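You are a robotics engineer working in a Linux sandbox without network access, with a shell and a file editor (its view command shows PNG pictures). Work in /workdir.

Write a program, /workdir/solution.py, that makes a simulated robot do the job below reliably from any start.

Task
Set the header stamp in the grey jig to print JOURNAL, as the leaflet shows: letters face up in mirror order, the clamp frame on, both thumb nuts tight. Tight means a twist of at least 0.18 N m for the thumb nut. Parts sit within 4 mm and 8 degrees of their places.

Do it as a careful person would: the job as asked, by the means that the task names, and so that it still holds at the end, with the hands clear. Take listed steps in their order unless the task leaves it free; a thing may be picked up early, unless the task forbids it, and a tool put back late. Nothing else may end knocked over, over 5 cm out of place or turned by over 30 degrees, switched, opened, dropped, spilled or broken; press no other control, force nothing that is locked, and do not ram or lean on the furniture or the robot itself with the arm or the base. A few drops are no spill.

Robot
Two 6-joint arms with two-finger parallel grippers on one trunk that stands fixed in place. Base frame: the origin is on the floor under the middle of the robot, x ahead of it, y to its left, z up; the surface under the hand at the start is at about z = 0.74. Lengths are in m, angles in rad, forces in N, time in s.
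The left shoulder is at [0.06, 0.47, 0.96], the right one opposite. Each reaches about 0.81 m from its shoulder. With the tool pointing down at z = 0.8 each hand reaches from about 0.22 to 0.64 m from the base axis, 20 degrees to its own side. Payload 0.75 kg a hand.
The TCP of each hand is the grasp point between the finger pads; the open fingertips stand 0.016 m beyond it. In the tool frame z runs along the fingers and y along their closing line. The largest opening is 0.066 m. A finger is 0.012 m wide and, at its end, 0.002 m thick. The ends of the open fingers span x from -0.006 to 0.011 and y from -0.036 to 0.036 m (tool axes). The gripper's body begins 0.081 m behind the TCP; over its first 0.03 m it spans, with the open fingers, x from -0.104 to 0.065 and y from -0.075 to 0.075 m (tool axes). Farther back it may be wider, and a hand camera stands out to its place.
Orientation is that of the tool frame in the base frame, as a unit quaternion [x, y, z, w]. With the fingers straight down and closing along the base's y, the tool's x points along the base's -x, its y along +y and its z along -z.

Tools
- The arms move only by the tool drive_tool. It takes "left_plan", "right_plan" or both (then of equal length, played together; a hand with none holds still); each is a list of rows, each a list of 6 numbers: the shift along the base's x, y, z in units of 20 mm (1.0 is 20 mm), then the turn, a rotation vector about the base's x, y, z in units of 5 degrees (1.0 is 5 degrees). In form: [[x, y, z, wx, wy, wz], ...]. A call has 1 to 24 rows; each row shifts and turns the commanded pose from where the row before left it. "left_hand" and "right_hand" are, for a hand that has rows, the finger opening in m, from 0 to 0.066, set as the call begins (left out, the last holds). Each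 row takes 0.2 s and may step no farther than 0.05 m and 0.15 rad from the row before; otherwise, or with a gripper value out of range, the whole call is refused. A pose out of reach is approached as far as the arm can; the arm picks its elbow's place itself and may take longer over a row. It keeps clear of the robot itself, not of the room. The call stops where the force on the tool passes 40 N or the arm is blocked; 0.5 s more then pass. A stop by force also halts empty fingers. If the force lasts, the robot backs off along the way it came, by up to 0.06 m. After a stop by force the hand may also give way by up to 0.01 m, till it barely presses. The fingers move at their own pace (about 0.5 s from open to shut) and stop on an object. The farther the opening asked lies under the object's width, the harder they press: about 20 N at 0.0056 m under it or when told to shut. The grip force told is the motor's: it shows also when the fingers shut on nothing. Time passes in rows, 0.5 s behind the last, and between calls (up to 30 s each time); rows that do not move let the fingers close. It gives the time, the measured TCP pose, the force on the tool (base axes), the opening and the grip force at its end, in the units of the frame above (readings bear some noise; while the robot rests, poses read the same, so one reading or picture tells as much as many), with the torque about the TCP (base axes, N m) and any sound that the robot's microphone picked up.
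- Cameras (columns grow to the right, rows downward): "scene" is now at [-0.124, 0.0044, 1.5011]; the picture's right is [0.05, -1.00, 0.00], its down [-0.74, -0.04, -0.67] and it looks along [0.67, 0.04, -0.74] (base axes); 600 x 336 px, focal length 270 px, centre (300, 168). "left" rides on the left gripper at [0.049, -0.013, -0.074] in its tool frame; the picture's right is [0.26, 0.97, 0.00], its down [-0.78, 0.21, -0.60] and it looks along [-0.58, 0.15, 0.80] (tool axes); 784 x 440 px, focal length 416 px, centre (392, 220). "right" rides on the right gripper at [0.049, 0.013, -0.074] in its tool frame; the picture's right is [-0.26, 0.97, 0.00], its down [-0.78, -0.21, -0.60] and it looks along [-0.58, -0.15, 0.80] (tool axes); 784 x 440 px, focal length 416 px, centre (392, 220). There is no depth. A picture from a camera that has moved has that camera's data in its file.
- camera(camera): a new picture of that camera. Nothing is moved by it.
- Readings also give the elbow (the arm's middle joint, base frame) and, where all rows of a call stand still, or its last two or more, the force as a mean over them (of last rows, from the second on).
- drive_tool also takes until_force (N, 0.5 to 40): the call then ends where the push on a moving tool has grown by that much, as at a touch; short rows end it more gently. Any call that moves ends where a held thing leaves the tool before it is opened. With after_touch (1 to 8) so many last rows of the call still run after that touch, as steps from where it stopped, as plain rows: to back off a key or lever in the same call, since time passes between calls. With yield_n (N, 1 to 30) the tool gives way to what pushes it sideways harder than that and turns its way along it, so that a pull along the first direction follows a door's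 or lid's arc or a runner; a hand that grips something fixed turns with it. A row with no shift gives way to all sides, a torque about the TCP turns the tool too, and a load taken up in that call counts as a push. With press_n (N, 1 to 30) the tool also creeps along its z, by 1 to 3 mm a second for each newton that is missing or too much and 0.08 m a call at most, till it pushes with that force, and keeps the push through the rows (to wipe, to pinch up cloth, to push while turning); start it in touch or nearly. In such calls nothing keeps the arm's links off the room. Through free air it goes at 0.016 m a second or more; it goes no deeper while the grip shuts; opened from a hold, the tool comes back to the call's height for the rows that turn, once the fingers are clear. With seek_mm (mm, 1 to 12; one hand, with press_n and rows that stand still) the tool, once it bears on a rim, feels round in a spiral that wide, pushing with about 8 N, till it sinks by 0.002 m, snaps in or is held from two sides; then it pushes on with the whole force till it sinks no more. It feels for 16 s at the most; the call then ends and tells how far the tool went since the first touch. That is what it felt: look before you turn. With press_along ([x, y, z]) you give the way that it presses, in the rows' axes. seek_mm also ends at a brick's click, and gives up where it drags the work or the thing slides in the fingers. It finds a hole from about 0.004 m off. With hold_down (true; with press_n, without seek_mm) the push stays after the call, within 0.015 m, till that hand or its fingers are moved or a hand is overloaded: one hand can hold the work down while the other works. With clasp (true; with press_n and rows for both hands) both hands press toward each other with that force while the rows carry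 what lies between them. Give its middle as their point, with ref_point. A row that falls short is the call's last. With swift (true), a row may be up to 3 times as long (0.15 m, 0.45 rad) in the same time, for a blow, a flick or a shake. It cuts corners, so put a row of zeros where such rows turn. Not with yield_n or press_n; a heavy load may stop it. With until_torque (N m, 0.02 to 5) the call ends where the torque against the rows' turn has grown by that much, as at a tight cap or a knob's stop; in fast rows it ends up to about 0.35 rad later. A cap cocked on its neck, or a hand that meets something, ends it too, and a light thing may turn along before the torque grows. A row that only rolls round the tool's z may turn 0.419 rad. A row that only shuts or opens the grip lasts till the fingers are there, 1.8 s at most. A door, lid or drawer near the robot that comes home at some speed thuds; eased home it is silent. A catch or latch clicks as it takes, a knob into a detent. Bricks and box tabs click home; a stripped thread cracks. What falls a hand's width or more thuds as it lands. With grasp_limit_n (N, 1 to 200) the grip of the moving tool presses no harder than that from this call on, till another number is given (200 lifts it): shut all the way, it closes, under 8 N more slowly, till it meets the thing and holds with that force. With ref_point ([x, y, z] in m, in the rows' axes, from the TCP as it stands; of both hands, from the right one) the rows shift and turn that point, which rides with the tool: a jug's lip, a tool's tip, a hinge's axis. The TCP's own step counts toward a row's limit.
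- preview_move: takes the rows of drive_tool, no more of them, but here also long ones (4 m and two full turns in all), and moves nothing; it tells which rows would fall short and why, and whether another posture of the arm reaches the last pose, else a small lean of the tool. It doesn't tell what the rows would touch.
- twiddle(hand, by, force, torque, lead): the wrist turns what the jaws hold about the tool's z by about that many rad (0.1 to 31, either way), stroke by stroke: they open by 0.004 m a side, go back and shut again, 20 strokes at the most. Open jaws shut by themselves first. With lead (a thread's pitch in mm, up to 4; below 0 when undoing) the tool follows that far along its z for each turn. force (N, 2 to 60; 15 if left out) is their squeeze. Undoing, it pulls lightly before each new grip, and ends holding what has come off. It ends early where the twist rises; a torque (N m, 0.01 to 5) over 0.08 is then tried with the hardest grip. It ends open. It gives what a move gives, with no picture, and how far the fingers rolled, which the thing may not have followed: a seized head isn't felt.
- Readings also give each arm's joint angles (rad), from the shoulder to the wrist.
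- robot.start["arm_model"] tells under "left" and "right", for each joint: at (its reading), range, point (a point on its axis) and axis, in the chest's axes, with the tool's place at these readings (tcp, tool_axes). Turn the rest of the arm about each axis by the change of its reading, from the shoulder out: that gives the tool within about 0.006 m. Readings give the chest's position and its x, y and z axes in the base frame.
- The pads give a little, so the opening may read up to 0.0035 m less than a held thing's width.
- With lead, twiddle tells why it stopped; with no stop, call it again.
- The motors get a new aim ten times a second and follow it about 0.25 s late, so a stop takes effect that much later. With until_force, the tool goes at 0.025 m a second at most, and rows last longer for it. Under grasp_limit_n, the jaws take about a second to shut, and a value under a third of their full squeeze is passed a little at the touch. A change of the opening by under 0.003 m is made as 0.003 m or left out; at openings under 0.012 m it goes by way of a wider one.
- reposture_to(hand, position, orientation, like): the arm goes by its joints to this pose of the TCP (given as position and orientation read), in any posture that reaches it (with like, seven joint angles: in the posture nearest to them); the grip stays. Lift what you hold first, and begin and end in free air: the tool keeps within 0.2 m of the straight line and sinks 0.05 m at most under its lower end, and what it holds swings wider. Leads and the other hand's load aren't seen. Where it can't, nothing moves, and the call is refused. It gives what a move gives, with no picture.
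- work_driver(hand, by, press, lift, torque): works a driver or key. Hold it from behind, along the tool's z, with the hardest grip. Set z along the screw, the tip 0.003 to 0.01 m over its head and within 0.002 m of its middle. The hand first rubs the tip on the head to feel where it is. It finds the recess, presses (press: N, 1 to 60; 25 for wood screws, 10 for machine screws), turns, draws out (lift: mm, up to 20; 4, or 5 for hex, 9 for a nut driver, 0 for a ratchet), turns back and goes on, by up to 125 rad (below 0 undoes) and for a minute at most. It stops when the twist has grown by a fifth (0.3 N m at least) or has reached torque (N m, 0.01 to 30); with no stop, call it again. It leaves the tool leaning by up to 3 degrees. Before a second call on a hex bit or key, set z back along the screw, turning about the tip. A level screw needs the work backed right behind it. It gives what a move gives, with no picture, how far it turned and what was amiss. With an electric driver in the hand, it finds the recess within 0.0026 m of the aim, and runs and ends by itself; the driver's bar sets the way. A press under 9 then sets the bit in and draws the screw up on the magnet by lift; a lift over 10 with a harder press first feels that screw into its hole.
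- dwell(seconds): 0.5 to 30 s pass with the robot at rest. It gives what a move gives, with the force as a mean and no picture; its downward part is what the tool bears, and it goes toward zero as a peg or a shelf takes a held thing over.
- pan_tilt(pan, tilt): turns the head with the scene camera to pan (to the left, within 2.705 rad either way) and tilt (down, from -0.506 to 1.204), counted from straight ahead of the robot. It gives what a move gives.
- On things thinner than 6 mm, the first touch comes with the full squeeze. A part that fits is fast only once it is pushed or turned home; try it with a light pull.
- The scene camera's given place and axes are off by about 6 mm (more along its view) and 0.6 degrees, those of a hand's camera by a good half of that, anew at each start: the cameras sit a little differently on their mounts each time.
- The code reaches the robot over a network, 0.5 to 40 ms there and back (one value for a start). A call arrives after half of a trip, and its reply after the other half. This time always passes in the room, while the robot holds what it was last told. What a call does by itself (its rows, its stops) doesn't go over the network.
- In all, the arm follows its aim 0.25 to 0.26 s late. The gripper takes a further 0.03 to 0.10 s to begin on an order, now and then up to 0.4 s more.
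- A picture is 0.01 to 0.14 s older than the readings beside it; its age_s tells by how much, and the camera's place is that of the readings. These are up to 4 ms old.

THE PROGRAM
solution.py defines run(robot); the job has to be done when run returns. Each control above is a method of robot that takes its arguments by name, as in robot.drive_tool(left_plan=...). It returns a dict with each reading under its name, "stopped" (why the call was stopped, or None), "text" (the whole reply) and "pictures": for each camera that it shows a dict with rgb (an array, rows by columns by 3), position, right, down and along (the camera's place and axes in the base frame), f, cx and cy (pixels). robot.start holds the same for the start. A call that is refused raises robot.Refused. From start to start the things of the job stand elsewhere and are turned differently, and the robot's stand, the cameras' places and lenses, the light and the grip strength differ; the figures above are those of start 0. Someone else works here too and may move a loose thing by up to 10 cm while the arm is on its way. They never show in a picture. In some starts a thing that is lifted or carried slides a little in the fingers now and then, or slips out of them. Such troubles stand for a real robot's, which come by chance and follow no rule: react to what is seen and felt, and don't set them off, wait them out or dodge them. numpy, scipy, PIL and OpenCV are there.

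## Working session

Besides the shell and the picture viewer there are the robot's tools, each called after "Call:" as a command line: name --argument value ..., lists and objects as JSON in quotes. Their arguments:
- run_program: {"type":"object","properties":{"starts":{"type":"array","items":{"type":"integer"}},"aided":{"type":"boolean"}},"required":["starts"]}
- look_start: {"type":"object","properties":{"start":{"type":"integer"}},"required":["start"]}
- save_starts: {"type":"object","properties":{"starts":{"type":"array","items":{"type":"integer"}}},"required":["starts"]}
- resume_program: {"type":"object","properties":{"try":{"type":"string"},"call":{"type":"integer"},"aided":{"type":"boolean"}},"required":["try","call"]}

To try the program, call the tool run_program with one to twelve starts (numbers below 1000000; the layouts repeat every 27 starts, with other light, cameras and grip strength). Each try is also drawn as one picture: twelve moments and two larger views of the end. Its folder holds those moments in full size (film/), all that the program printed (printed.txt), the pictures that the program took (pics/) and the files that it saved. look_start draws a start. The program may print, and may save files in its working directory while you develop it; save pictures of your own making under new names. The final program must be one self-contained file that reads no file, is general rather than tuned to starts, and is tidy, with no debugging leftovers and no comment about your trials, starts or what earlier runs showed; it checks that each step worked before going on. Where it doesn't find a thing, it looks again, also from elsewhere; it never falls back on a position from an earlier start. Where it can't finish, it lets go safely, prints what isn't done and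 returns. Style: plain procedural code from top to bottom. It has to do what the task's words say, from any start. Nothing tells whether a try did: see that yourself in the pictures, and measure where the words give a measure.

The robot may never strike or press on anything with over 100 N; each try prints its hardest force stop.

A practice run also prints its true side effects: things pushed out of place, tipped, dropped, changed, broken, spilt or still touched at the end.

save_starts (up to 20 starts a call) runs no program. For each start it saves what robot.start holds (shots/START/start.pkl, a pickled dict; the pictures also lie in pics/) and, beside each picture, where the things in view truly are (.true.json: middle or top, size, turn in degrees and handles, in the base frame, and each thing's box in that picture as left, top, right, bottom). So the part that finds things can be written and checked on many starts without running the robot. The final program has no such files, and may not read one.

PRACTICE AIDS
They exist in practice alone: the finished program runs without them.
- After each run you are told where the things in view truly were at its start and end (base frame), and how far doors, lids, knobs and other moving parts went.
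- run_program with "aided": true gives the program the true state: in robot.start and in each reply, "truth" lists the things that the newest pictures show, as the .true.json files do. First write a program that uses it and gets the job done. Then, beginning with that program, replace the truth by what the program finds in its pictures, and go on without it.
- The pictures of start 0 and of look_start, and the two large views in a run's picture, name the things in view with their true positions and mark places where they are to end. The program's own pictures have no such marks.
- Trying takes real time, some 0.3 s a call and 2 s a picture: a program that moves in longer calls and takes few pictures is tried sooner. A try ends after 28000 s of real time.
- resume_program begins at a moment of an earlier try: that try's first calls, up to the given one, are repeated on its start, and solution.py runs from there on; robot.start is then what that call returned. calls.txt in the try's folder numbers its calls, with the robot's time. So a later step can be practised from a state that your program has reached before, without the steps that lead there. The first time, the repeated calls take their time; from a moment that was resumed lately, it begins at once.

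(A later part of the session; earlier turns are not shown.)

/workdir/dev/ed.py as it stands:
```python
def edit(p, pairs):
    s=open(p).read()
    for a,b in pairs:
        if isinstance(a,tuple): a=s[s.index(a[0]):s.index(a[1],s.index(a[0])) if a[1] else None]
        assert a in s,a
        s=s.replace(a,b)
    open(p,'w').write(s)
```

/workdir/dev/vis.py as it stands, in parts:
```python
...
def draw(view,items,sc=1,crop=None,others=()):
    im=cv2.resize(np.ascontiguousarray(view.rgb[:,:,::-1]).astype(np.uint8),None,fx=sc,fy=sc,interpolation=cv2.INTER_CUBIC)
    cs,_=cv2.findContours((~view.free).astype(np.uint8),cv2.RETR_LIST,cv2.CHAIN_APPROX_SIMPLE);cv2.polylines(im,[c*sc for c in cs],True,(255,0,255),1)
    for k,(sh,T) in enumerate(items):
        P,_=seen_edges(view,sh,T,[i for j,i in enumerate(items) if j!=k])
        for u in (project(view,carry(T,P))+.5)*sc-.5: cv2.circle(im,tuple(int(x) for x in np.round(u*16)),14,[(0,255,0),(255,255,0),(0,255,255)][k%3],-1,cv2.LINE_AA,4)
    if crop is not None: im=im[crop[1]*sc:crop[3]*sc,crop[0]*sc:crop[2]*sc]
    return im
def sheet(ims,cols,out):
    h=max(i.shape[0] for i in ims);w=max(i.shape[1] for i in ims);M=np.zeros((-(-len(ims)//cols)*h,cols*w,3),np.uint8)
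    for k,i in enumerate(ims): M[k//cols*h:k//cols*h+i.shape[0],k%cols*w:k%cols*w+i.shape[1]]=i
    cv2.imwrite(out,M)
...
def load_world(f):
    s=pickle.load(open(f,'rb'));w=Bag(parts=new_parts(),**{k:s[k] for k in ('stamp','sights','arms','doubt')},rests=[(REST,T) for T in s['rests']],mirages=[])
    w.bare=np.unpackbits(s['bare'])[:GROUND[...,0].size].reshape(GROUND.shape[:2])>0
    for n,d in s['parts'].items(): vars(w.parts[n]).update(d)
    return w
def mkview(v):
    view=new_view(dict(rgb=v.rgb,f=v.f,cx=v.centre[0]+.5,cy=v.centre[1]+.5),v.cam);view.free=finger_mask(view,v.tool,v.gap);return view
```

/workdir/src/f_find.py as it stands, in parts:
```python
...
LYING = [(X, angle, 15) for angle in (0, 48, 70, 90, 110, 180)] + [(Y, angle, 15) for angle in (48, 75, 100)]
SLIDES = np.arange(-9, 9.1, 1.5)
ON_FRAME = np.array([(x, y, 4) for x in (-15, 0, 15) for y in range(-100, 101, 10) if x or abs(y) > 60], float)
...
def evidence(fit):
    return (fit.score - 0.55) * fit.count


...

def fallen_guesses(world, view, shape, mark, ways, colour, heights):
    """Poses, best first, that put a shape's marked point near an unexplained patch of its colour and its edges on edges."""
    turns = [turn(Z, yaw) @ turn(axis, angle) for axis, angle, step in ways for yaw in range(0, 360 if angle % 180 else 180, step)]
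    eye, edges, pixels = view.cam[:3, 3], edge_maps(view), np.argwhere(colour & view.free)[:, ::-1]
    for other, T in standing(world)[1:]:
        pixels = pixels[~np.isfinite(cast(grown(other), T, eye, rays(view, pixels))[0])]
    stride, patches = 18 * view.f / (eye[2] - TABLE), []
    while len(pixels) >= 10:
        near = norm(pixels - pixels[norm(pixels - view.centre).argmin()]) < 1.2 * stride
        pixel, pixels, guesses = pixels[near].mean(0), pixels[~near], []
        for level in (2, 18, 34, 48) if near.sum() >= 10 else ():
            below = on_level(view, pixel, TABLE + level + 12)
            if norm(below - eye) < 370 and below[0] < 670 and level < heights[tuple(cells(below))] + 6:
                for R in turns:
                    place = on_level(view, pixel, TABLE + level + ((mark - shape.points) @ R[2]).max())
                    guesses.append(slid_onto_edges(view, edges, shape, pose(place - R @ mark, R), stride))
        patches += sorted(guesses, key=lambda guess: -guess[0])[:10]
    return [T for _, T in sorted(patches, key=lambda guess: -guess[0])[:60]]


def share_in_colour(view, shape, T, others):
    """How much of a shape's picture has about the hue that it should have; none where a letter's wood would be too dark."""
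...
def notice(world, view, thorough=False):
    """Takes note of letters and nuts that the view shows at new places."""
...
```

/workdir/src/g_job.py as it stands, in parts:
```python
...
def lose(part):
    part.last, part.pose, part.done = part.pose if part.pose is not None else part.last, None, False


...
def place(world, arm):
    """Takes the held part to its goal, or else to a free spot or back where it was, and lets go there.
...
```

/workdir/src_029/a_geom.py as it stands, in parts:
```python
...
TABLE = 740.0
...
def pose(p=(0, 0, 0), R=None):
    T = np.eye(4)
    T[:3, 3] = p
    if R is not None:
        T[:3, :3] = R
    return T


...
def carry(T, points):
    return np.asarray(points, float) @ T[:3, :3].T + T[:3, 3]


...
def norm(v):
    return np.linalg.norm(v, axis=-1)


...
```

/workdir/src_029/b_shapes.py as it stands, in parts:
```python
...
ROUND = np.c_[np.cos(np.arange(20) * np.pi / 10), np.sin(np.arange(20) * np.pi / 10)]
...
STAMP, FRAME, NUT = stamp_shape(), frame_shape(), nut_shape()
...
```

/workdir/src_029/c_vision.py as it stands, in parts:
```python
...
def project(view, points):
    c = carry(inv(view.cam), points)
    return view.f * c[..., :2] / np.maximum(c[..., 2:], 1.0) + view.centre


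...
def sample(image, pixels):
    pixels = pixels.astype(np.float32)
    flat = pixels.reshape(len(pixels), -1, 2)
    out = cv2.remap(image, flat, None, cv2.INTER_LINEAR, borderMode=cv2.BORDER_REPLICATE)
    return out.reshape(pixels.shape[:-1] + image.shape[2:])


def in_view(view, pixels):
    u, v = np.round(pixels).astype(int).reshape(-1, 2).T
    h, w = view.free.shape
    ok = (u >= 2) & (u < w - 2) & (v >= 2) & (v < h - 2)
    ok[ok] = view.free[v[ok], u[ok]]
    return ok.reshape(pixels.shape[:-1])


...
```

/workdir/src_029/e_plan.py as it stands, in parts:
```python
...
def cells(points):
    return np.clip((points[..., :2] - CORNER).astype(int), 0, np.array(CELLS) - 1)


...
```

Call:
run_program --starts '[58,62,65,67,72,73]' --aided true

```text
start 58: the program ran to its end; ended at 893 s after 492 calls; force stops 0; side effects: none; picture: runs/033_start58/film.png
truly, at the start (base frame, m): letter block middle [0.375, 0.237, 0.76], turned -104.0 degrees; letter block middle [0.401, -0.205, 0.76], turned -75.0 degrees; letter block middle [0.464, -0.187, 0.76], turned -75.0 degrees; letter block middle [0.414, -0.253, 0.76], turned -75.0 degrees; letter block middle [0.439, 0.221, 0.76], turned -104.0 degrees; letter block middle [0.387, 0.286, 0.76], turned -104.0 degrees; letter block middle [0.451, 0.27, 0.76], turned -104.0 degrees; clamp frame middle [0.57, 0.02, 0.758], turned -90.0 degrees; thumb nut middle [0.386, 0.069, 0.746], turned -141.0 degrees; thumb nut middle [0.67, -0.172, 0.746], turned 131.0 degrees; header stamp block middle [0.465, 0.02, 0.772], turned -90.0 degrees; teal type tray middle [0.413, 0.253, 0.745], turned -104.0 degrees; blue type tray middle [0.439, -0.22, 0.745], turned -75.0 degrees; frame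 rest middle [0.57, 0.02, 0.747], turned -90.0 degrees
truly, at the end (base frame, m): letter block middle [0.465, -0.016, 0.786], turned -90.0 degrees; letter block middle [0.465, 0.002, 0.786], turned -90.0 degrees; letter block middle [0.465, 0.018, 0.786], turned -90.0 degrees; letter block middle [0.464, 0.034, 0.786], turned -90.0 degrees; letter block middle [0.464, 0.052, 0.786], turned -90.0 degrees; letter block middle [0.464, 0.069, 0.786], turned -91.0 degrees; clamp frame middle [0.464, 0.02, 0.782], turned -90.0 degrees; thumb nut middle [0.465, -0.072, 0.792], turned 177.0 degrees; thumb nut middle [0.464, 0.112, 0.792], turned -88.0 degrees; fountain pen cap middle [0.428, -0.47, 0.777], turned -90.0 degrees; fountain pen cap middle [0.428, -0.515, 0.777], turned -90.0 degrees; nib section middle [0.485, -0.47, 0.784], turned 90.0 degrees; nib section middle [0.485, -0.515, 0.784], turned 90.0 degrees; fountain pen cap middle [0.428, -0.56, 0.777], turned -90.0 degrees; nib holder middle [0.455, -0.515, 0.767], turned -90.0 degrees; teal type tray middle [0.413, 0.253, 0.745], turned -104.0 degrees
JOURNAL is set, the frame is on and both nuts are tight.

start 62: the program ran to its end; ended at 914 s after 476 calls; force stops 0; side effects: none; picture: runs/033_start62/film.png
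truly, at the start (base frame, m): letter block middle [0.348, 0.269, 0.76], turned -112.0 degrees; letter block middle [0.376, -0.2, 0.76], turned -82.0 degrees; letter block middle [0.441, -0.191, 0.76], turned -82.0 degrees; letter block middle [0.383, -0.249, 0.76], turned -82.0 degrees; letter block middle [0.409, 0.244, 0.76], turned -112.0 degrees; letter block middle [0.366, 0.315, 0.76], turned -112.0 degrees; letter block middle [0.428, 0.29, 0.76], turned -112.0 degrees; clamp frame middle [0.554, 0.011, 0.758], turned -88.0 degrees; thumb nut middle [0.346, 0.071, 0.746], turned -61.0 degrees; thumb nut middle [0.39, -0.019, 0.746], turned 24.0 degrees; header stamp block middle [0.465, 0.02, 0.772], turned -90.0 degrees; frame rest middle [0.554, 0.011, 0.747], turned -88.0 degrees; blue type tray middle [0.412, -0.22, 0.745], turned -82.0 degrees; teal type tray middle [0.388, 0.279, 0.745], turned -112.0 degrees; header stamp leaflet middle [0.751, 0.013, 0.873], turned -101.0 degrees
truly, at the end (base frame, m): letter block middle [0.465, -0.015, 0.786], turned -90.0 degrees; letter block middle [0.465, 0.003, 0.786], turned -90.0 degrees; letter block middle [0.465, 0.019, 0.786], turned -90.0 degrees; letter block middle [0.465, 0.036, 0.786], turned -90.0 degrees; letter block middle [0.465, 0.053, 0.786], turned -90.0 degrees; letter block middle [0.465, 0.069, 0.786], turned -90.0 degrees; clamp frame middle [0.465, 0.021, 0.782], turned -90.0 degrees; thumb nut middle [0.465, -0.071, 0.792], turned -113.0 degrees; thumb nut middle [0.465, 0.113, 0.792], turned -8.0 degrees; fountain pen cap middle [0.428, -0.47, 0.777], turned -90.0 degrees; fountain pen cap middle [0.428, -0.515, 0.777], turned -90.0 degrees; nib section middle [0.485, -0.47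, 0.784], turned 90.0 degrees; teal type tray middle [0.388, 0.279, 0.745], turned -112.0 degrees; nib section middle [0.485, -0.515, 0.784], turned 90.0 degrees; fountain pen cap middle [0.428, -0.56, 0.777], turned -90.0 degrees; nib holder middle [0.455, -0.515, 0.767], turned -90.0 degrees
JOURNAL is set, the frame is on and both nuts are tight.

start 65: the program ran to its end; ended at 948 s after 537 calls; force stops 0; side effects: none; picture: runs/033_start65/film.png
truly, at the start (base frame, m): letter block middle [0.345, 0.34, 0.76], turned -116.0 degrees; letter block middle [0.385, -0.136, 0.76], turned -76.0 degrees; letter block middle [0.449, -0.12, 0.76], turned -76.0 degrees; letter block middle [0.398, -0.185, 0.76], turned -76.0 degrees; letter block middle [0.404, 0.311, 0.76], turned -116.0 degrees; letter block middle [0.367, 0.385, 0.76], turned -116.0 degrees; letter block middle [0.426, 0.356, 0.76], turned -116.0 degrees; clamp frame middle [0.556, 0.113, 0.758], turned -101.0 degrees; thumb nut middle [0.552, 0.395, 0.746], turned 89.0 degrees; thumb nut middle [0.616, -0.05, 0.746], turned -77.0 degrees; teal type tray middle [0.386, 0.348, 0.745], turned -116.0 degrees; header stamp block middle [0.465, 0.12, 0.772], turned -90.0 degrees; blue type tray middle [0.424, -0.152, 0.745], turned -76.0 degrees; frame rest middle [0.556, 0.113, 0.747], turned -101.0 degrees
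truly, at the end (base frame, m): letter block middle [0.465, 0.069, 0.786], turned -90.0 degrees; letter block middle [0.465, 0.084, 0.786], turned -90.0 degrees; letter block middle [0.465, 0.102, 0.786], turned -90.0 degrees; letter block middle [0.465, 0.118, 0.786], turned -90.0 degrees; letter block middle [0.465, 0.135, 0.786], turned -90.0 degrees; letter block middle [0.465, 0.152, 0.786], turned -90.0 degrees; letter block middle [0.465, 0.168, 0.786], turned -90.0 degrees; clamp frame middle [0.465, 0.12, 0.782], turned -90.0 degrees; thumb nut middle [0.465, 0.028, 0.792], turned 129.0 degrees; thumb nut middle [0.465, 0.212, 0.792], turned 69.0 degrees; fountain pen cap middle [0.428, -0.415, 0.777], turned -90.0 degrees; fountain pen cap middle [0.428, -0.37, 0.777], turned -90.0 degrees; fountain pen cap middle [0.428, -0.46, 0.777], turned -90.0 degrees; teal type tray middle [0.386, 0.348, 0.745], turned -116.0 degrees; nib section middle [0.485, -0.415, 0.784], turned 90.0 degrees; nib section middle [0.485, -0.37, 0.784], turned 90.0 degrees
JOURNAL is set, the frame is on and both nuts are tight.

start 67: the program ran to its end; ended at 1168 s after 597 calls; force stops 0; side effects: none; picture: runs/033_start67/film.png
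truly, at the start (base frame, m): letter block middle [0.395, 0.258, 0.76], turned -95.0 degrees; letter block middle [0.392, -0.152, 0.76], turned -105.0 degrees; letter block middle [0.456, -0.169, 0.76], turned -105.0 degrees; letter block middle [0.379, -0.2, 0.76], turned -105.0 degrees; letter block middle [0.461, 0.252, 0.76], turned -95.0 degrees; letter block middle [0.399, 0.307, 0.76], turned -95.0 degrees; letter block middle [0.465, 0.302, 0.76], turned -95.0 degrees; clamp frame middle [0.595, 0.034, 0.758], turned -88.0 degrees; thumb nut middle [0.617, -0.169, 0.746], turned 98.0 degrees; thumb nut middle [0.613, -0.269, 0.746], turned 47.0 degrees; teal type tray middle [0.43, 0.28, 0.745], turned -95.0 degrees; header stamp block middle [0.465, 0.02, 0.772], turned -90.0 degrees; blue type tray middle [0.417, -0.184, 0.745], turned -105.0 degrees; frame rest middle [0.595, 0.034, 0.747], turned -88.0 degrees
truly, at the end (base frame, m): letter block middle [0.465, -0.016, 0.786], turned -90.0 degrees; letter block middle [0.465, 0.002, 0.786], turned -90.0 degrees; letter block middle [0.465, 0.018, 0.786], turned -90.0 degrees; letter block middle [0.465, 0.035, 0.786], turned -90.0 degrees; letter block middle [0.465, 0.052, 0.786], turned -90.0 degrees; letter block middle [0.465, 0.068, 0.786], turned -90.0 degrees; clamp frame middle [0.466, 0.019, 0.782], turned 90.0 degrees; thumb nut middle [0.465, -0.072, 0.792], turned 89.0 degrees; thumb nut middle [0.465, 0.112, 0.792], turned -172.0 degrees; fountain pen cap middle [0.428, -0.47, 0.777], turned -90.0 degrees; fountain pen cap middle [0.428, -0.515, 0.777], turned -90.0 degrees; nib section middle [0.485, -0.47, 0.784], turned 90.0 degrees; nib section middle [0.485, -0.515, 0.784],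 turned 90.0 degrees; fountain pen cap middle [0.428, -0.56, 0.777], turned -90.0 degrees; teal type tray middle [0.43, 0.28, 0.745], turned -95.0 degrees; nib holder middle [0.455, -0.515, 0.767], turned -90.0 degrees
JOURNAL is set, the frame is on and both nuts are tight.

start 72: the program ran to its end; ended at 991 s after 524 calls; force stops 0; side effects: none; picture: runs/033_start72/film.png
truly, at the start (base frame, m): letter block middle [0.476, 0.243, 0.76], turned -127.0 degrees; letter block middle [0.483, -0.267, 0.76], turned -100.0 degrees; letter block middle [0.548, -0.278, 0.76], turned -100.0 degrees; letter block middle [0.475, -0.316, 0.76], turned -100.0 degrees; letter block middle [0.529, 0.203, 0.76], turned -127.0 degrees; letter block middle [0.507, 0.283, 0.76], turned -127.0 degrees; letter block middle [0.559, 0.243, 0.76], turned -127.0 degrees; clamp frame middle [0.575, -0.008, 0.758], turned -88.0 degrees; thumb nut middle [0.344, 0.093, 0.746], turned 105.0 degrees; thumb nut middle [0.3, -0.065, 0.746], turned -86.0 degrees; header stamp block middle [0.465, -0.03, 0.772], turned -90.0 degrees; frame rest middle [0.575, -0.008, 0.747], turned -88.0 degrees; blue type tray middle [0.511, -0.297, 0.745], turned -100.0 degrees; teal type tray middle [0.518, 0.243, 0.745], turned -127.0 degrees
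truly, at the end (base frame, m): letter block middle [0.465, -0.08, 0.786], turned -90.0 degrees; letter block middle [0.465, -0.065, 0.786], turned -90.0 degrees; letter block middle [0.465, -0.048, 0.786], turned -90.0 degrees; letter block middle [0.465, -0.032, 0.786], turned -90.0 degrees; letter block middle [0.465, -0.015, 0.786], turned -90.0 degrees; letter block middle [0.465, 0.002, 0.786], turned -90.0 degrees; letter block middle [0.465, 0.018, 0.786], turned -90.0 degrees; clamp frame middle [0.465, -0.03, 0.782], turned -90.0 degrees; thumb nut middle [0.465, 0.062, 0.792], turned -75.0 degrees; fountain pen cap middle [0.428, -0.52, 0.777], turned -90.0 degrees; nib section middle [0.485, -0.52, 0.784], turned 90.0 degrees; fountain pen cap middle [0.428, -0.565, 0.777], turned -90.0 degrees; nib section middle [0.485, -0.565, 0.784], turned 90.0 degrees; nib holder middle [0.455, -0.565, 0.767], turned -90.0 degrees; fountain pen cap middle [0.428, -0.61, 0.777], turned -90.0 degrees; blue type tray middle [0.511, -0.297, 0.745], turned -100.0 degrees
JOURNAL is set, the frame is on and both nuts are tight.

start 73: the program ran to its end; ended at 579 s after 274 calls; force stops 0; side effects: none; picture: runs/033_start73/film.png
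truly, at the start (base frame, m): letter block middle [0.462, 0.264, 0.76], turned -73.0 degrees; letter block middle [0.325, -0.178, 0.76], turned -95.0 degrees; letter block middle [0.391, -0.183, 0.76], turned -95.0 degrees; letter block middle [0.321, -0.228, 0.76], turned -95.0 degrees; letter block middle [0.526, 0.283, 0.76], turned -73.0 degrees; letter block middle [0.448, 0.311, 0.76], turned -73.0 degrees; letter block middle [0.511, 0.331, 0.76], turned -73.0 degrees; clamp frame middle [0.563, 0.035, 0.758], turned -85.0 degrees; thumb nut middle [0.672, 0.271, 0.746], turned -56.0 degrees; thumb nut middle [0.641, 0.054, 0.746], turned -146.0 degrees; header stamp block middle [0.465, 0.02, 0.772], turned -90.0 degrees; teal type tray middle [0.487, 0.297, 0.745], turned -73.0 degrees; blue type tray middle [0.356, -0.205, 0.745], turned -95.0 degrees; frame rest middle [0.563, 0.035, 0.747], turned -85.0 degrees
truly, at the end (base frame, m): letter block middle [0.465, -0.031, 0.786], turned -90.0 degrees; letter block middle [0.465, -0.016, 0.786], turned -90.0 degrees; letter block middle [0.465, 0.001, 0.786], turned -90.0 degrees; letter block middle [0.465, 0.018, 0.786], turned -90.0 degrees; letter block middle [0.465, 0.034, 0.786], turned -90.0 degrees; letter block middle [0.465, 0.052, 0.786], turned -90.0 degrees; letter block middle [0.465, 0.069, 0.786], turned -90.0 degrees; clamp frame middle [0.465, 0.02, 0.782], turned -90.0 degrees; thumb nut middle [0.686, 0.303, 0.753], turned -25.0 degrees; thumb nut middle [0.641, 0.054, 0.746], turned -146.0 degrees; fountain pen cap middle [0.428, -0.47, 0.777], turned -90.0 degrees; fountain pen cap middle [0.428, -0.515, 0.777], turned -90.0 degrees; nib section middle [0.485, -0.47, 0.784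], turned 90.0 degrees; nib section middle [0.485, -0.515, 0.784], turned 90.0 degrees; fountain pen cap middle [0.428, -0.56, 0.777], turned -90.0 degrees; nib holder middle [0.455, -0.515, 0.767], turned -90.0 degrees
Not done: first nut, second nut
```

```bash
cd /workdir; awk -F'[][ ]' '$2>=195' runs/033_start73/log.txt | grep -v '      miss\|  stamp \|refind [JOURNAL] ' | cut -c1-220 | head -120; grep noticed.*nut runs/033_start73/log.txt | head -3
```

```text
[195 392s]    line_up True -0.2 -0.2 -2.3 0.3 -0.0 -0.5 z 17.0
[196 393s]    sink -0.4 -0.8 -0.4 0.1 0.0 -0.1 in stamp 97.2 14.5 12.6 -0.4 -0.2 4.5
[197 394s]    fingers 0 -> 39.3 force 32.9
[198 396s]     travel left True [557.  60. 838.] miss -1.0 -0.3 -3.2 0.2 0.1 -0.1 gap 39.3
[199 396s]   grip True score 0.84 alike 0.00 n 135 moved -0.6 0.3 -1.0 1.5 0.2 -0.1 gap 39.3 | truth-est [ 2.7 -2.2  1.6] yaw 0.4 tilt 0
[199 396s]  plan left left cost 4.7 final True w 40.0 tool in part [ 0.  24.4 18.3] z [ 0.   -0.48 -0.88] x [ 0.  -0.9  0.5] to 462.4 20.6 778.0 0.0 0.0 0.2 lean 0
[200 404s]     travel left True [462.  45. 841.] miss -0.0 0.4 1.2 0.2 0.0 -0.1 gap 39.3
[201 404s]   grip True score 0.77 alike 0.00 n 136 moved -0.0 -0.0 -0.1 0.0 -0.0 -0.0 gap 39.3 | truth-est [ 2.7 -1.1  1.9] yaw -0.1 tilt 1
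[202 410s]    line_up True 0.0 0.6 1.1 -0.3 -0.2 0.1 z 67.0
[203 412s]    sink 0.3 0.1 -0.4 -0.1 -0.0 0.0 in stamp 0.3 -0.7 49.6 -0.1 -0.0 0.0
[204 413s]    sink -1.0 1.0 -2.9 0.4 0.5 0.1 in stamp -1.0 1.1 43.1 0.4 0.5 0.1
[205 414s]    sink -0.3 0.3 0.6 0.2 0.1 0.1 in stamp -0.3 0.3 36.6 0.2 0.1 0.1
[206 415s]    fingers 55.0 -> 55.3 force 0.1
[207 417s]     travel left True [462.  45. 841.] miss 0.4 -0.8 0.9 -0.2 0.1 0.3 gap 55.3
[208 418s]    fingers 66.0 -> 65.9 force 0.1
[209 418s]   refind frame True score 0.78 alike 0.86 n 138 moved 0.2 0.2 -0.7 0.1 0.1 -0.1 | truth-est [ 2.6 -1.1  2.1] yaw -0.2 tilt 0
[209 418s]  SEATED frame True -0.1 0.5 -2.1 0.3 0.2 0.0 in stamp -0.1 0.5 35.9 0.3 0.2 0.0
[209 418s]  SEATED first nut False 204.3 346.0 -51.9 0.0 -0.1 -0.2 in stamp 205.5 253.2 0.1 0.0 -0.1 -0.2
[209 418s] PART first nut real 653s cpu 108s
[209 418s]  plan first nut left cost 5.8 final True w 25.5 tool in part [-4.5  2.6 20.1] z [ 0.41 -0.23 -0.88] x [-0.8  0.4 -0.5] to 462.8 -71.5 792.0 0.0 0.0 -49.8 lean 0
[210 426s]     travel left True [630. 296. 831.] miss 1.3 -1.6 1.3 0.2 0.3 0.1 gap 65.9
[211 426s]   refind first nut True score 0.81 alike 0.82 n 141 moved 0.7 0.1 -0.2 0.1 -0.0 0.0 | truth-est [ 4.2 -3.7 -0.5] yaw 34.0 tilt 0
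[211 426s]  SEATED first nut False 205.0 346.2 -52.0 0.1 -0.1 -0.2 in stamp 206.2 253.3 -0.0 0.1 -0.1 -0.2
[212 428s]    line_up True -0.7 0.5 -1.4 -0.3 0.0 -0.1 z 4.0
[213 429s]    sink -2.0 1.2 -2.3 -0.0 0.5 -0.1 in stamp 204.3 254.5 -2.3 0.1 0.3 -0.3
[214 430s]    fingers 0 -> 24.6 force 33.3
[214 430s]  plan left left cost 4.6 final True w 25.5 tool in part [-5.7  4.1 17.9] z [ 0.4  -0.24 -0.89] x [-0.8  0.4 -0.5] to 462.8 -71.5 792.0 0.0 0.0 -19.8 lean 0
[215 433s]    ! drive_tool stopped in row 7 (left hand): the held thing left the tool; the commanded pose is now the measured one stopped in row 7 (left hand): the held thing left the tool; the commanded pose is now the 
[216 437s]     travel left True [459. -66. 836.] miss -3.0 0.7 -6.8 0.7 0.3 0.0 gap 0.0
[217 439s]     travel left True [456. -65. 837.] miss 2.0 -0.3 2.7 -0.2 0.0 -0.2 gap 65.9
[218 443s]     travel left True [300. 400. 980.] miss 1.3 0.1 4.0 -0.3 -0.5 0.0 gap 65.9
[221 448s]     travel right True [ 377. -178.  903.] miss -0.9 0.2 -1.2 0.1 0.1 -0.0 gap 65.8
[223 452s]     travel right True [ 267. -154.  908.] miss 2.6 -0.9 0.0 -0.0 -0.0 -0.0 gap 65.8
[225 456s]     travel right True [ 308. -290.  903.] miss -1.2 0.8 0.4 0.2 0.0 -0.1 gap 65.8
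[227 461s]     travel right True [ 580. -100.  863.] miss -2.2 -1.5 -5.5 -0.6 0.8 0.3 gap 65.8
[229 468s]     travel right True [ 580. -254.  857.] miss 1.4 0.0 1.9 0.2 0.1 0.0 gap 65.8
[231 472s]     travel right True [ 300. -400.  980.] miss -0.4 1.2 4.2 -0.1 -1.1 0.0 gap 65.8
[232 475s]     travel left True [361. 323. 904.] miss -0.0 -1.7 0.6 -0.2 0.3 0.0 gap 65.9
[234 479s]     travel left True [479. 362. 904.] miss -0.3 0.5 -0.5 0.3 -0.3 0.0 gap 65.9
[236 487s]     travel left True [579. 182. 858.] miss -2.3 -1.1 -1.6 -0.3 0.4 -0.1 gap 65.9
[238 492s]     travel left True [455.  58. 901.] miss -0.2 1.1 -1.3 0.8 -0.0 -0.1 gap 65.9
[240 498s]     travel left True [403.  93. 896.] miss 1.1 0.3 2.4 -0.6 -0.2 0.3 gap 65.9
[242 502s]     travel left True [397. 167. 904.] miss 1.1 0.6 0.6 0.1 0.1 -0.0 gap 65.9
[244 506s]     travel left True [263.  -2. 904.] miss -1.7 0.7 -3.7 0.4 -0.2 -0.1 gap 65.9
[246 512s]     travel left True [300. 400. 980.] miss 0.7 -2.4 4.7 -0.5 -0.2 0.3 gap 65.9
[249 517s]     travel right True [ 384. -190.  903.] miss -0.4 -0.7 -2.3 -0.2 1.0 -0.3 gap 65.8
[251 522s]     travel right True [ 262. -120.  903.] miss 2.0 1.2 2.0 0.3 -0.6 0.3 gap 65.8
[253 528s]     travel right True [ 267. -290.  903.] miss -0.0 1.3 1.1 0.3 0.0 -0.2 gap 65.8
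[255 532s]     travel right True [ 571. -150.  850.] miss -3.2 -2.1 -5.3 -0.7 0.7 0.0 gap 65.8
[257 538s]     travel right True [ 300. -400.  980.] miss 2.3 -0.1 4.8 0.3 -0.7 0.1 gap 65.8
[258 540s]     travel left True [359. 302. 904.] miss 1.8 0.1 -1.4 0.1 0.0 -0.1 gap 65.9
[260 544s]     travel left True [579. 323. 871.] miss -1.8 -1.2 -1.6 0.1 0.4 -0.1 gap 65.9
[262 551s]     travel left True [447.  60. 898.] miss -0.3 3.0 -1.0 0.5 -0.1 -0.0 gap 65.9
[264 556s]     travel left True [579. 182. 858.] miss -0.4 -1.6 -0.5 -0.4 0.3 -0.1 gap 65.9
[266 560s]     travel left True [481. 391. 904.] miss 2.1 -0.1 1.9 -0.2 -0.1 0.0 gap 65.9
[268 565s]     travel left True [371. 222. 904.] miss -0.5 1.0 -0.1 0.1 -0.4 -0.1 gap 65.9
[270 569s]     travel left True [372. 110. 904.] miss -1.1 0.3 -0.2 -0.1 0.3 0.3 gap 65.9
[272 574s]     travel left True [301. -10. 907.] miss 1.0 0.6 -0.1 0.5 -0.2 -0.1 gap 65.9
[274 579s]     travel left True [300. 400. 980.] miss -0.5 -1.5 1.5 -0.2 -0.1 0.1 gap 65.9
[274 579s] END real 895s cpu 158s
[45 114s]   noticed first nut  667.0 274.5 740.1 0.0 -0.1 -0.0 lean 0 | truth-est [ 5.  -3.5 -0.6] yaw 34.0 tilt 0
[49 131s]   noticed second nut  637.6 56.8 740.0 0.0 -0.1 0.0 lean 0 | truth-est [ 3.4 -2.8 -0.5] yaw -56.0 tilt 0
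```

```bash
cd /workdir && cat dev/load.py dev/vis.py dev/t3.py; ls runs/033_start73/pics | tail -50 | tr '\n' ' '; ls runs/033_start73/*.pkl
```

```text
import glob as _g
for f in sorted(_g.glob('/workdir/src/*.py'))+['/workdir/dev/vis.py']: exec(compile(open(f).read(),f,'exec'))
import json,pickle,sys,time,glob
def loadpic(f):
    d=json.load(open(f[:-4]+'.json'));d['rgb']=cv2.imread(f)[:,:,::-1];return d
def camof(d): return pose(np.array(d['position'])*1000,Rotation.from_matrix(np.array([d['right'],d['down'],d['along']]).T).as_matrix())
def draw(view,items,sc=1,crop=None,others=()):
    im=cv2.resize(np.ascontiguousarray(view.rgb[:,:,::-1]).astype(np.uint8),None,fx=sc,fy=sc,interpolation=cv2.INTER_CUBIC)
    cs,_=cv2.findContours((~view.free).astype(np.uint8),cv2.RETR_LIST,cv2.CHAIN_APPROX_SIMPLE);cv2.polylines(im,[c*sc for c in cs],True,(255,0,255),1)
    for k,(sh,T) in enumerate(items):
        P,_=seen_edges(view,sh,T,[i for j,i in enumerate(items) if j!=k])
        for u in (project(view,carry(T,P))+.5)*sc-.5: cv2.circle(im,tuple(int(x) for x in np.round(u*16)),14,[(0,255,0),(255,255,0),(0,255,255)][k%3],-1,cv2.LINE_AA,4)
    if crop is not None: im=im[crop[1]*sc:crop[3]*sc,crop[0]*sc:crop[2]*sc]
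    return im
def sheet(ims,cols,out):
    h=max(i.shape[0] for i in ims);w=max(i.shape[1] for i in ims);M=np.zeros((-(-len(ims)//cols)*h,cols*w,3),np.uint8)
    for k,i in enumerate(ims): M[k//cols*h:k//cols*h+i.shape[0],k%cols*w:k%cols*w+i.shape[1]]=i
    cv2.imwrite(out,M)
np.set_printoptions(precision=2,suppress=True,linewidth=200)
def fmt(s): return np.round(np.r_[s[:3],np.degrees(s[3:])],2)
def load_world(f):
    s=pickle.load(open(f,'rb'));w=Bag(parts=new_parts(),**{k:s[k] for k in ('stamp','sights','arms','doubt')},rests=[(REST,T) for T in s['rests']],mirages=[])
    w.bare=np.unpackbits(s['bare'])[:GROUND[...,0].size].reshape(GROUND.shape[:2])>0
    for n,d in s['parts'].items(): vars(w.parts[n]).update(d)
    return w
def mkview(v):
    view=new_view(dict(rgb=v.rgb,f=v.f,cx=v.centre[0]+.5,cy=v.centre[1]+.5),v.cam);view.free=finger_mask(view,v.tool,v.gap);return view
exec(open('dev/load.py').read())
run=sys.argv[1];V=pickle.load(open(f'runs/{run}/views.pkl','rb'));kind=sys.argv[3];calls=list(map(int,sys.argv[4:]))
ims=[];GOOD=[];_s=share_in_colour;_f=fit_edges;LAST=[0]
def fit_edges(*a):
    LAST[0]=_f(*a);return LAST[0]
def share_in_colour(*a):
    f=LAST[0];f.share=_s(*a);P,_=painted(*a,None);f.own=np.percentile(sample(a[0].colours[0],project(a[0],carry(a[2],P)))[:,0]-a[0].wood[0],75) if len(P)>39 else -9;f.n2=0;GOOD.append(f);return f.share
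for v in V:
    if calls and v.call not in calls: continue
    w=load_world(sys.argv[2]);p=w.parts['first nut' if kind=='nut' else kind];p.pose=None
    GOOD.clear();view=mkview(v);t0=time.time();colours=view.colours[0]
    view.wood=wood = table_colour(w,view)
    S=NUT if kind=='nut' else BLANKS[kind]
    import os
    notice_fallen(w,view,p,colours[...,2]>wood[2]+.28 if S is NUT else letter_signs(view,colours[...,1]-wood[1],colours[...,2]-wood[2],bool(os.environ.get('TH'))));out=[];seen=[]
    name='thumb nut' if S is NUT else 'letter block'
    for f in sorted(GOOD,key=evidence)[::-1]:
        c=carry(f.pose,(6.5 if S is NUT else 16.5)*Z);L=[t for t in v.truth if t['name']==name]
        if any(norm(c-a)<20 and abs(lean_of(f.pose)-b)<40 for a,b in seen): continue
        seen.append((c,lean_of(f.pose)))
        t=min(L,key=lambda t:norm(np.array(t['centre'])*1000-c)) if L else None
        e=np.array(t['centre'])*1000-c-[7,3,0] if t else np.ones(3)*99
        u=np.clip(project(view,c).astype(int),55,(729,385));im=draw(view,[(S,f.pose)],2,(u[0]-55,u[1]-55,u[0]+55,u[1]+55));cv2.putText(im,f'{v.call} {f.score:.2f} {f.own:.2f}',(2,12),0,.45,(0,255,255));ims.append(im)
        out.append(f"{f.score:.2f} n{f.count} c{f.share:.2f} own {f.own:.2f}/{f.n2} "+(f"[e{norm(e):.0f} {lean_of(f.pose):.0f}/{t.get('tilt')}]" if norm(e)<20 else 'X'))
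    vis=[t.get('tilt') for t in v.truth if t['name']==name and (t.get('tilt') or 0)>30 and in_view(view,project(view,np.array([t['centre']])*1000-[7,3,0]))[0] and norm(np.array(t['centre'])*1000-view.cam[:3,3])<360]
    print(v.call,f'{time.time()-t0:.0f}s',vis,' | '.join(out),flush=True)
if ims: sheet(ims,7,os.environ.get('OUT','v/a.png'))
257_right.json 257_right.png 259_right.json 259_right.png 261_right.json 261_right.png 263_right.json 263_right.png 266_right.json 266_right.png 269_left.json 269_left.png 271_left.json 271_left.png 273_left.json 273_left.png 275_left.json 275_left.png 278_left.json 278_left.png 280_left.json 280_left.png 282_left.json 282_left.png 285_scene.json 285_scene.png 287_right.json 287_right.png 289_right.json 289_right.png 291_right.json 291_right.png 293_right.json 293_right.png 297_left.json 297_left.png 299_left.json 299_left.png 301_left.json 301_left.png 303_left.json 303_left.png 305_left.json 305_left.png 307_left.json 307_left.png 310_left.json 310_left.png 312_left.json 312_left.png runs/033_start73/state_108.pkl
runs/033_start73/state_122.pkl
runs/033_start73/state_141.pkl
runs/033_start73/state_157.pkl
runs/033_start73/state_176.pkl
runs/033_start73/state_192.pkl
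runs/033_start73/state_209.pkl
runs/033_start73/state_52.pkl
runs/033_start73/state_69.pkl
runs/033_start73/state_87.pkl
runs/033_start73/views.pkl
```

```bash
cd /workdir && cat > dev/t10.py <<'E'
exec(open('dev/load.py').read())
V=pickle.load(open('runs/033_start73/views.pkl','rb'));P=np.array([686-4,303+3,753.])
ims=[]
for v in V:
    if v.call<219: continue
    view=mkview(v);u=project(view,P)
    if in_view(view,u[None])[0]:
        print(v.call,np.round(u),round(norm(P-view.cam[:3,3])))
        im=draw(view,[]);cv2.circle(im,tuple(u.astype(int)),30,(0,255,0),1);cv2.putText(im,str(v.call),(3,14),0,.6,(0,255,255));ims.append(im)
ims.append(cv2.resize(cv2.imread('runs/033_start73/pics/285_scene.png')[30:200,120:420],(784,440),interpolation=cv2.INTER_CUBIC))
sheet(ims[-6:],2,'v/a.png')
E
python3 dev/t10.py
```

```text
235 [330. 384.] 332
261 [398. 183.] 240
267 [393. 387.] 338
```

View /workdir/v/a.png

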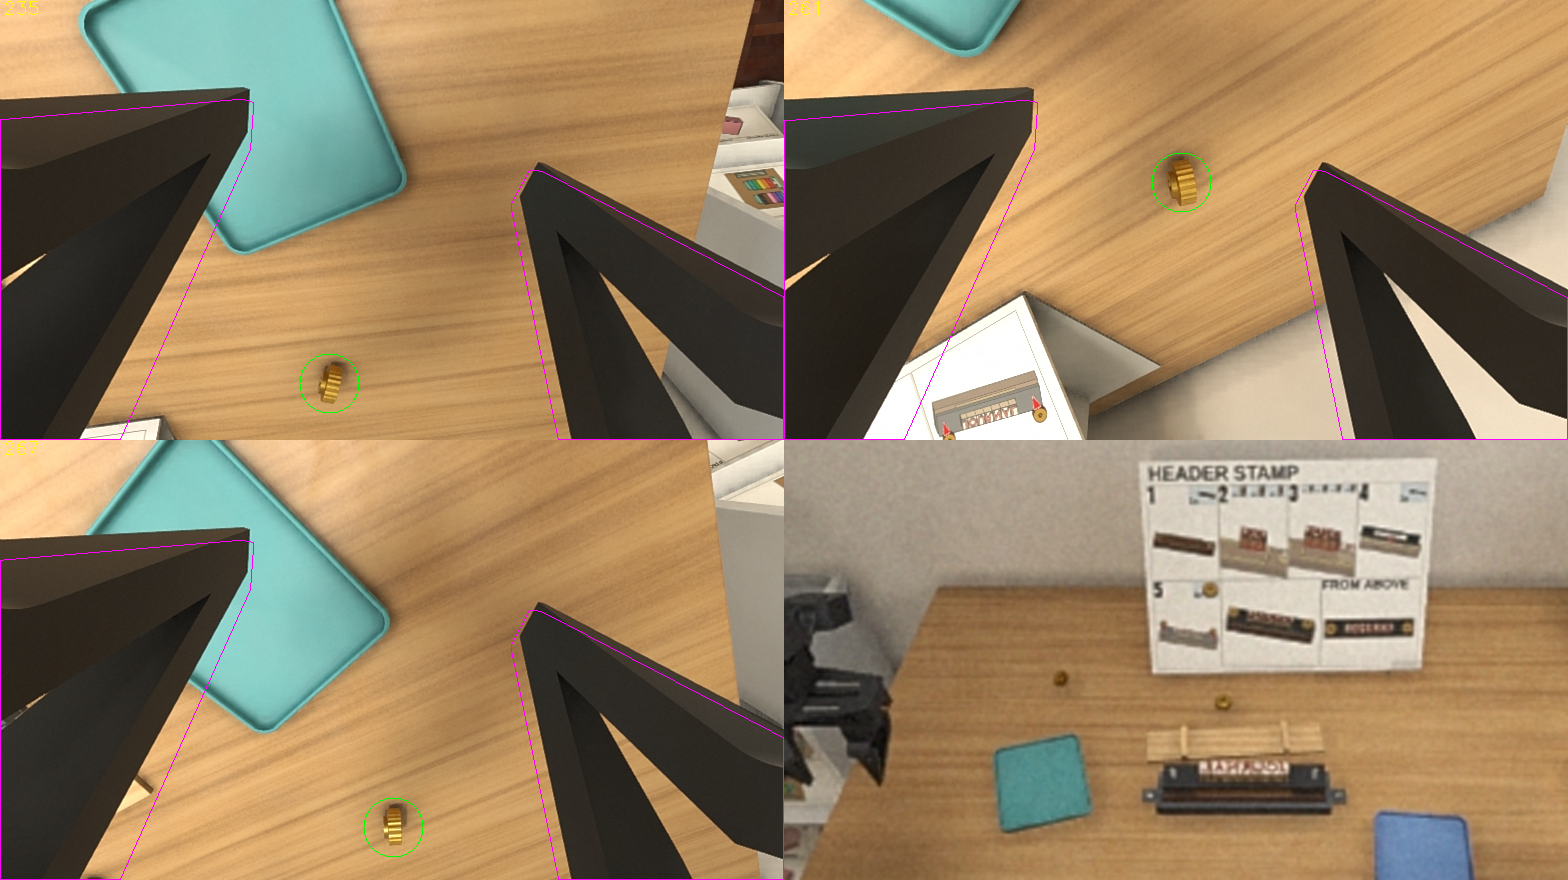

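```bash
cd /workdir && cp -r src src_033 && python3 - <<'E'
import sys; sys.path.insert(0,'dev')
from ed import edit
edit('src/f_find.py',[("""            if norm(below - eye) < 370 and below[0] < 670 and level < heights[tuple(cells(below))] + 6:
""","""            if norm(below - eye) < 370 and (level < heights[tuple(cells(below))] + 6 if below[0] < BACK else level < 6 and amid_table(view, below)):
"""),("def fallen_guesses(",'''def amid_table(view, place):
    """Whether the view shows mostly bare table round a place. The leaflet's pictures of the parts have none round them."""
    pixels = project(view, np.c_[place[:2] + 30 * ROUND, np.full(len(ROUND), TABLE)])
    return np.mean(in_view(view, pixels) & (norm((sample(view.colours[0], pixels) - view.wood)[:, 1:]) < 0.15)) > 0.55


def fallen_guesses('''),
("SLIDES = np","BACK = 660.0  # behind this line may stand the leaflet\nSLIDES = np")])
E
cat > dev/t11.py <<'E'
exec(open('dev/load.py').read())
V=pickle.load(open('runs/033_start73/views.pkl','rb'))
_f=fit_edges;F=[]
def fit_edges(*a):
    f=_f(*a);F.append(f);return f
ims=[]
for v in V:
    if v.call<219: continue
    w=load_world('runs/033_start73/state_209.pkl');p=w.parts['first nut'];lose(p)
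    view=mkview(v);F.clear();t0=time.time();notice(w,view,True)
    print(v.call,f'{time.time()-t0:.1f}s',len(F),None if p.pose is None else (np.round(carry(p.pose,6.5*Z)),np.round(p.pose[:3,2],2)))
    if v.call in (235,261,267):
        for f in sorted(F,key=evidence)[::-1][:7]:
            a=f.pose[:3,3]-view.cam[:3,3]
            print('    ',f'{f.score:.2f} n{f.count} ev {evidence(f):.1f} edge {abs(f.pose[:3,2]@a)/norm(a):.2f} share {share_in_colour(view,NUT,f.pose,[]):.2f}',np.round(carry(f.pose,6.5*Z)),np.round(f.pose[:3,2],2))
            u=np.clip(project(view,f.pose[:3,3]).astype(int),37,(747,403));ims.append(draw(view,[(NUT,f.pose)],3,(u[0]-37,u[1]-37,u[0]+37,u[1]+37)))
sheet(ims,7,'v/a.png')
E
python3 dev/t11.py
```

```text
222 1.4s 0 None
224 1.4s 0 None
226 1.3s 0 None
228 2.7s 2 None
230 1.1s 0 None
233 1.2s 0 None
235 5.2s 24 None
     0.77 n170 ev 38.0 edge 0.04 share 0.00 [563. 585. 756.] [ 0.88 -0.48  0.  ]
     0.71 n149 ev 23.5 edge 0.02 share 0.68 [680. 306. 755.] [0.33 0.94 0.06]
     0.67 n160 ev 18.8 edge 0.01 share 0.62 [681. 307. 754.] [-0.27 -0.96 -0.07]
     0.59 n167 ev 7.4 edge 0.63 share 0.35 [680. 307. 746.] [-0.09 -0.02 -1.  ]
     0.62 n98 ev 6.7 edge 0.21 share 0.02 [564. 601. 757.] [-0.98  0.19 -0.01]
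     0.61 n93 ev 5.8 edge 0.88 share 0.03 [560. 603. 751.] [-0.41 -0.25  0.88]
     0.60 n113 ev 5.2 edge 0.27 share 0.04 [562. 597. 757.] [ 1.   -0.05  0.01]
237 1.3s 0 None
239 0.8s 0 None
241 1.2s 0 None
243 0.9s 0 None
245 1.1s 0 None
250 0.9s 0 None
252 0.8s 0 None
254 1.1s 0 None
256 1.2s 0 None
259 1.2s 0 None
261 3.9s 14 None
     0.71 n160 ev 25.1 edge 0.11 share 0.72 [682. 305. 753.] [0.4  0.91 0.03]
     0.62 n168 ev 12.4 edge 0.19 share 0.61 [681. 309. 755.] [-0.4  -0.92 -0.03]
     0.59 n166 ev 6.3 edge 0.30 share 0.64 [678. 308. 757.] [-0.48 -0.87  0.07]
     0.53 n160 ev -3.1 edge 0.48 share 0.46 [681. 310. 749.] [0.96 0.21 0.16]
     0.51 n142 ev -5.9 edge 0.70 share 0.37 [679. 309. 753.] [-0.86  0.5   0.07]
     0.50 n139 ev -7.3 edge 0.96 share 0.38 [678. 310. 750.] [-0.41  0.21  0.89]
     0.49 n141 ev -8.4 edge 0.75 share 0.52 [685. 306. 747.] [0. 0. 1.]
263 1.2s 0 None
265 1.1s 0 None
267 1.8s 10 None
     0.87 n170 ev 54.3 edge 0.04 share 0.48 [680. 306. 753.] [0.4  0.92 0.04]
     0.61 n169 ev 9.5 edge 0.67 share 0.26 [674. 312. 753.] [ 0.91 -0.4   0.06]
     0.61 n142 ev 9.1 edge 0.61 share 0.29 [679. 311. 753.] [-0.99 -0.14 -0.06]
     0.58 n168 ev 5.6 edge 0.18 share 0.40 [676. 310. 753.] [-0.57 -0.82  0.01]
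     0.58 n159 ev 5.1 edge 0.23 share 0.30 [674. 311. 751.] [-0.42  0.27 -0.86]
     0.57 n169 ev 3.4 edge 0.66 share 0.24 [676. 312. 751.] [ 0.97 -0.23  0.06]
     0.53 n141 ev -2.2 edge 0.68 share 0.23 [676. 310. 752.] [-0.85  0.52 -0.07]
269 1.3s 0 None
271 1.1s 0 None
273 1.1s 0 None
```

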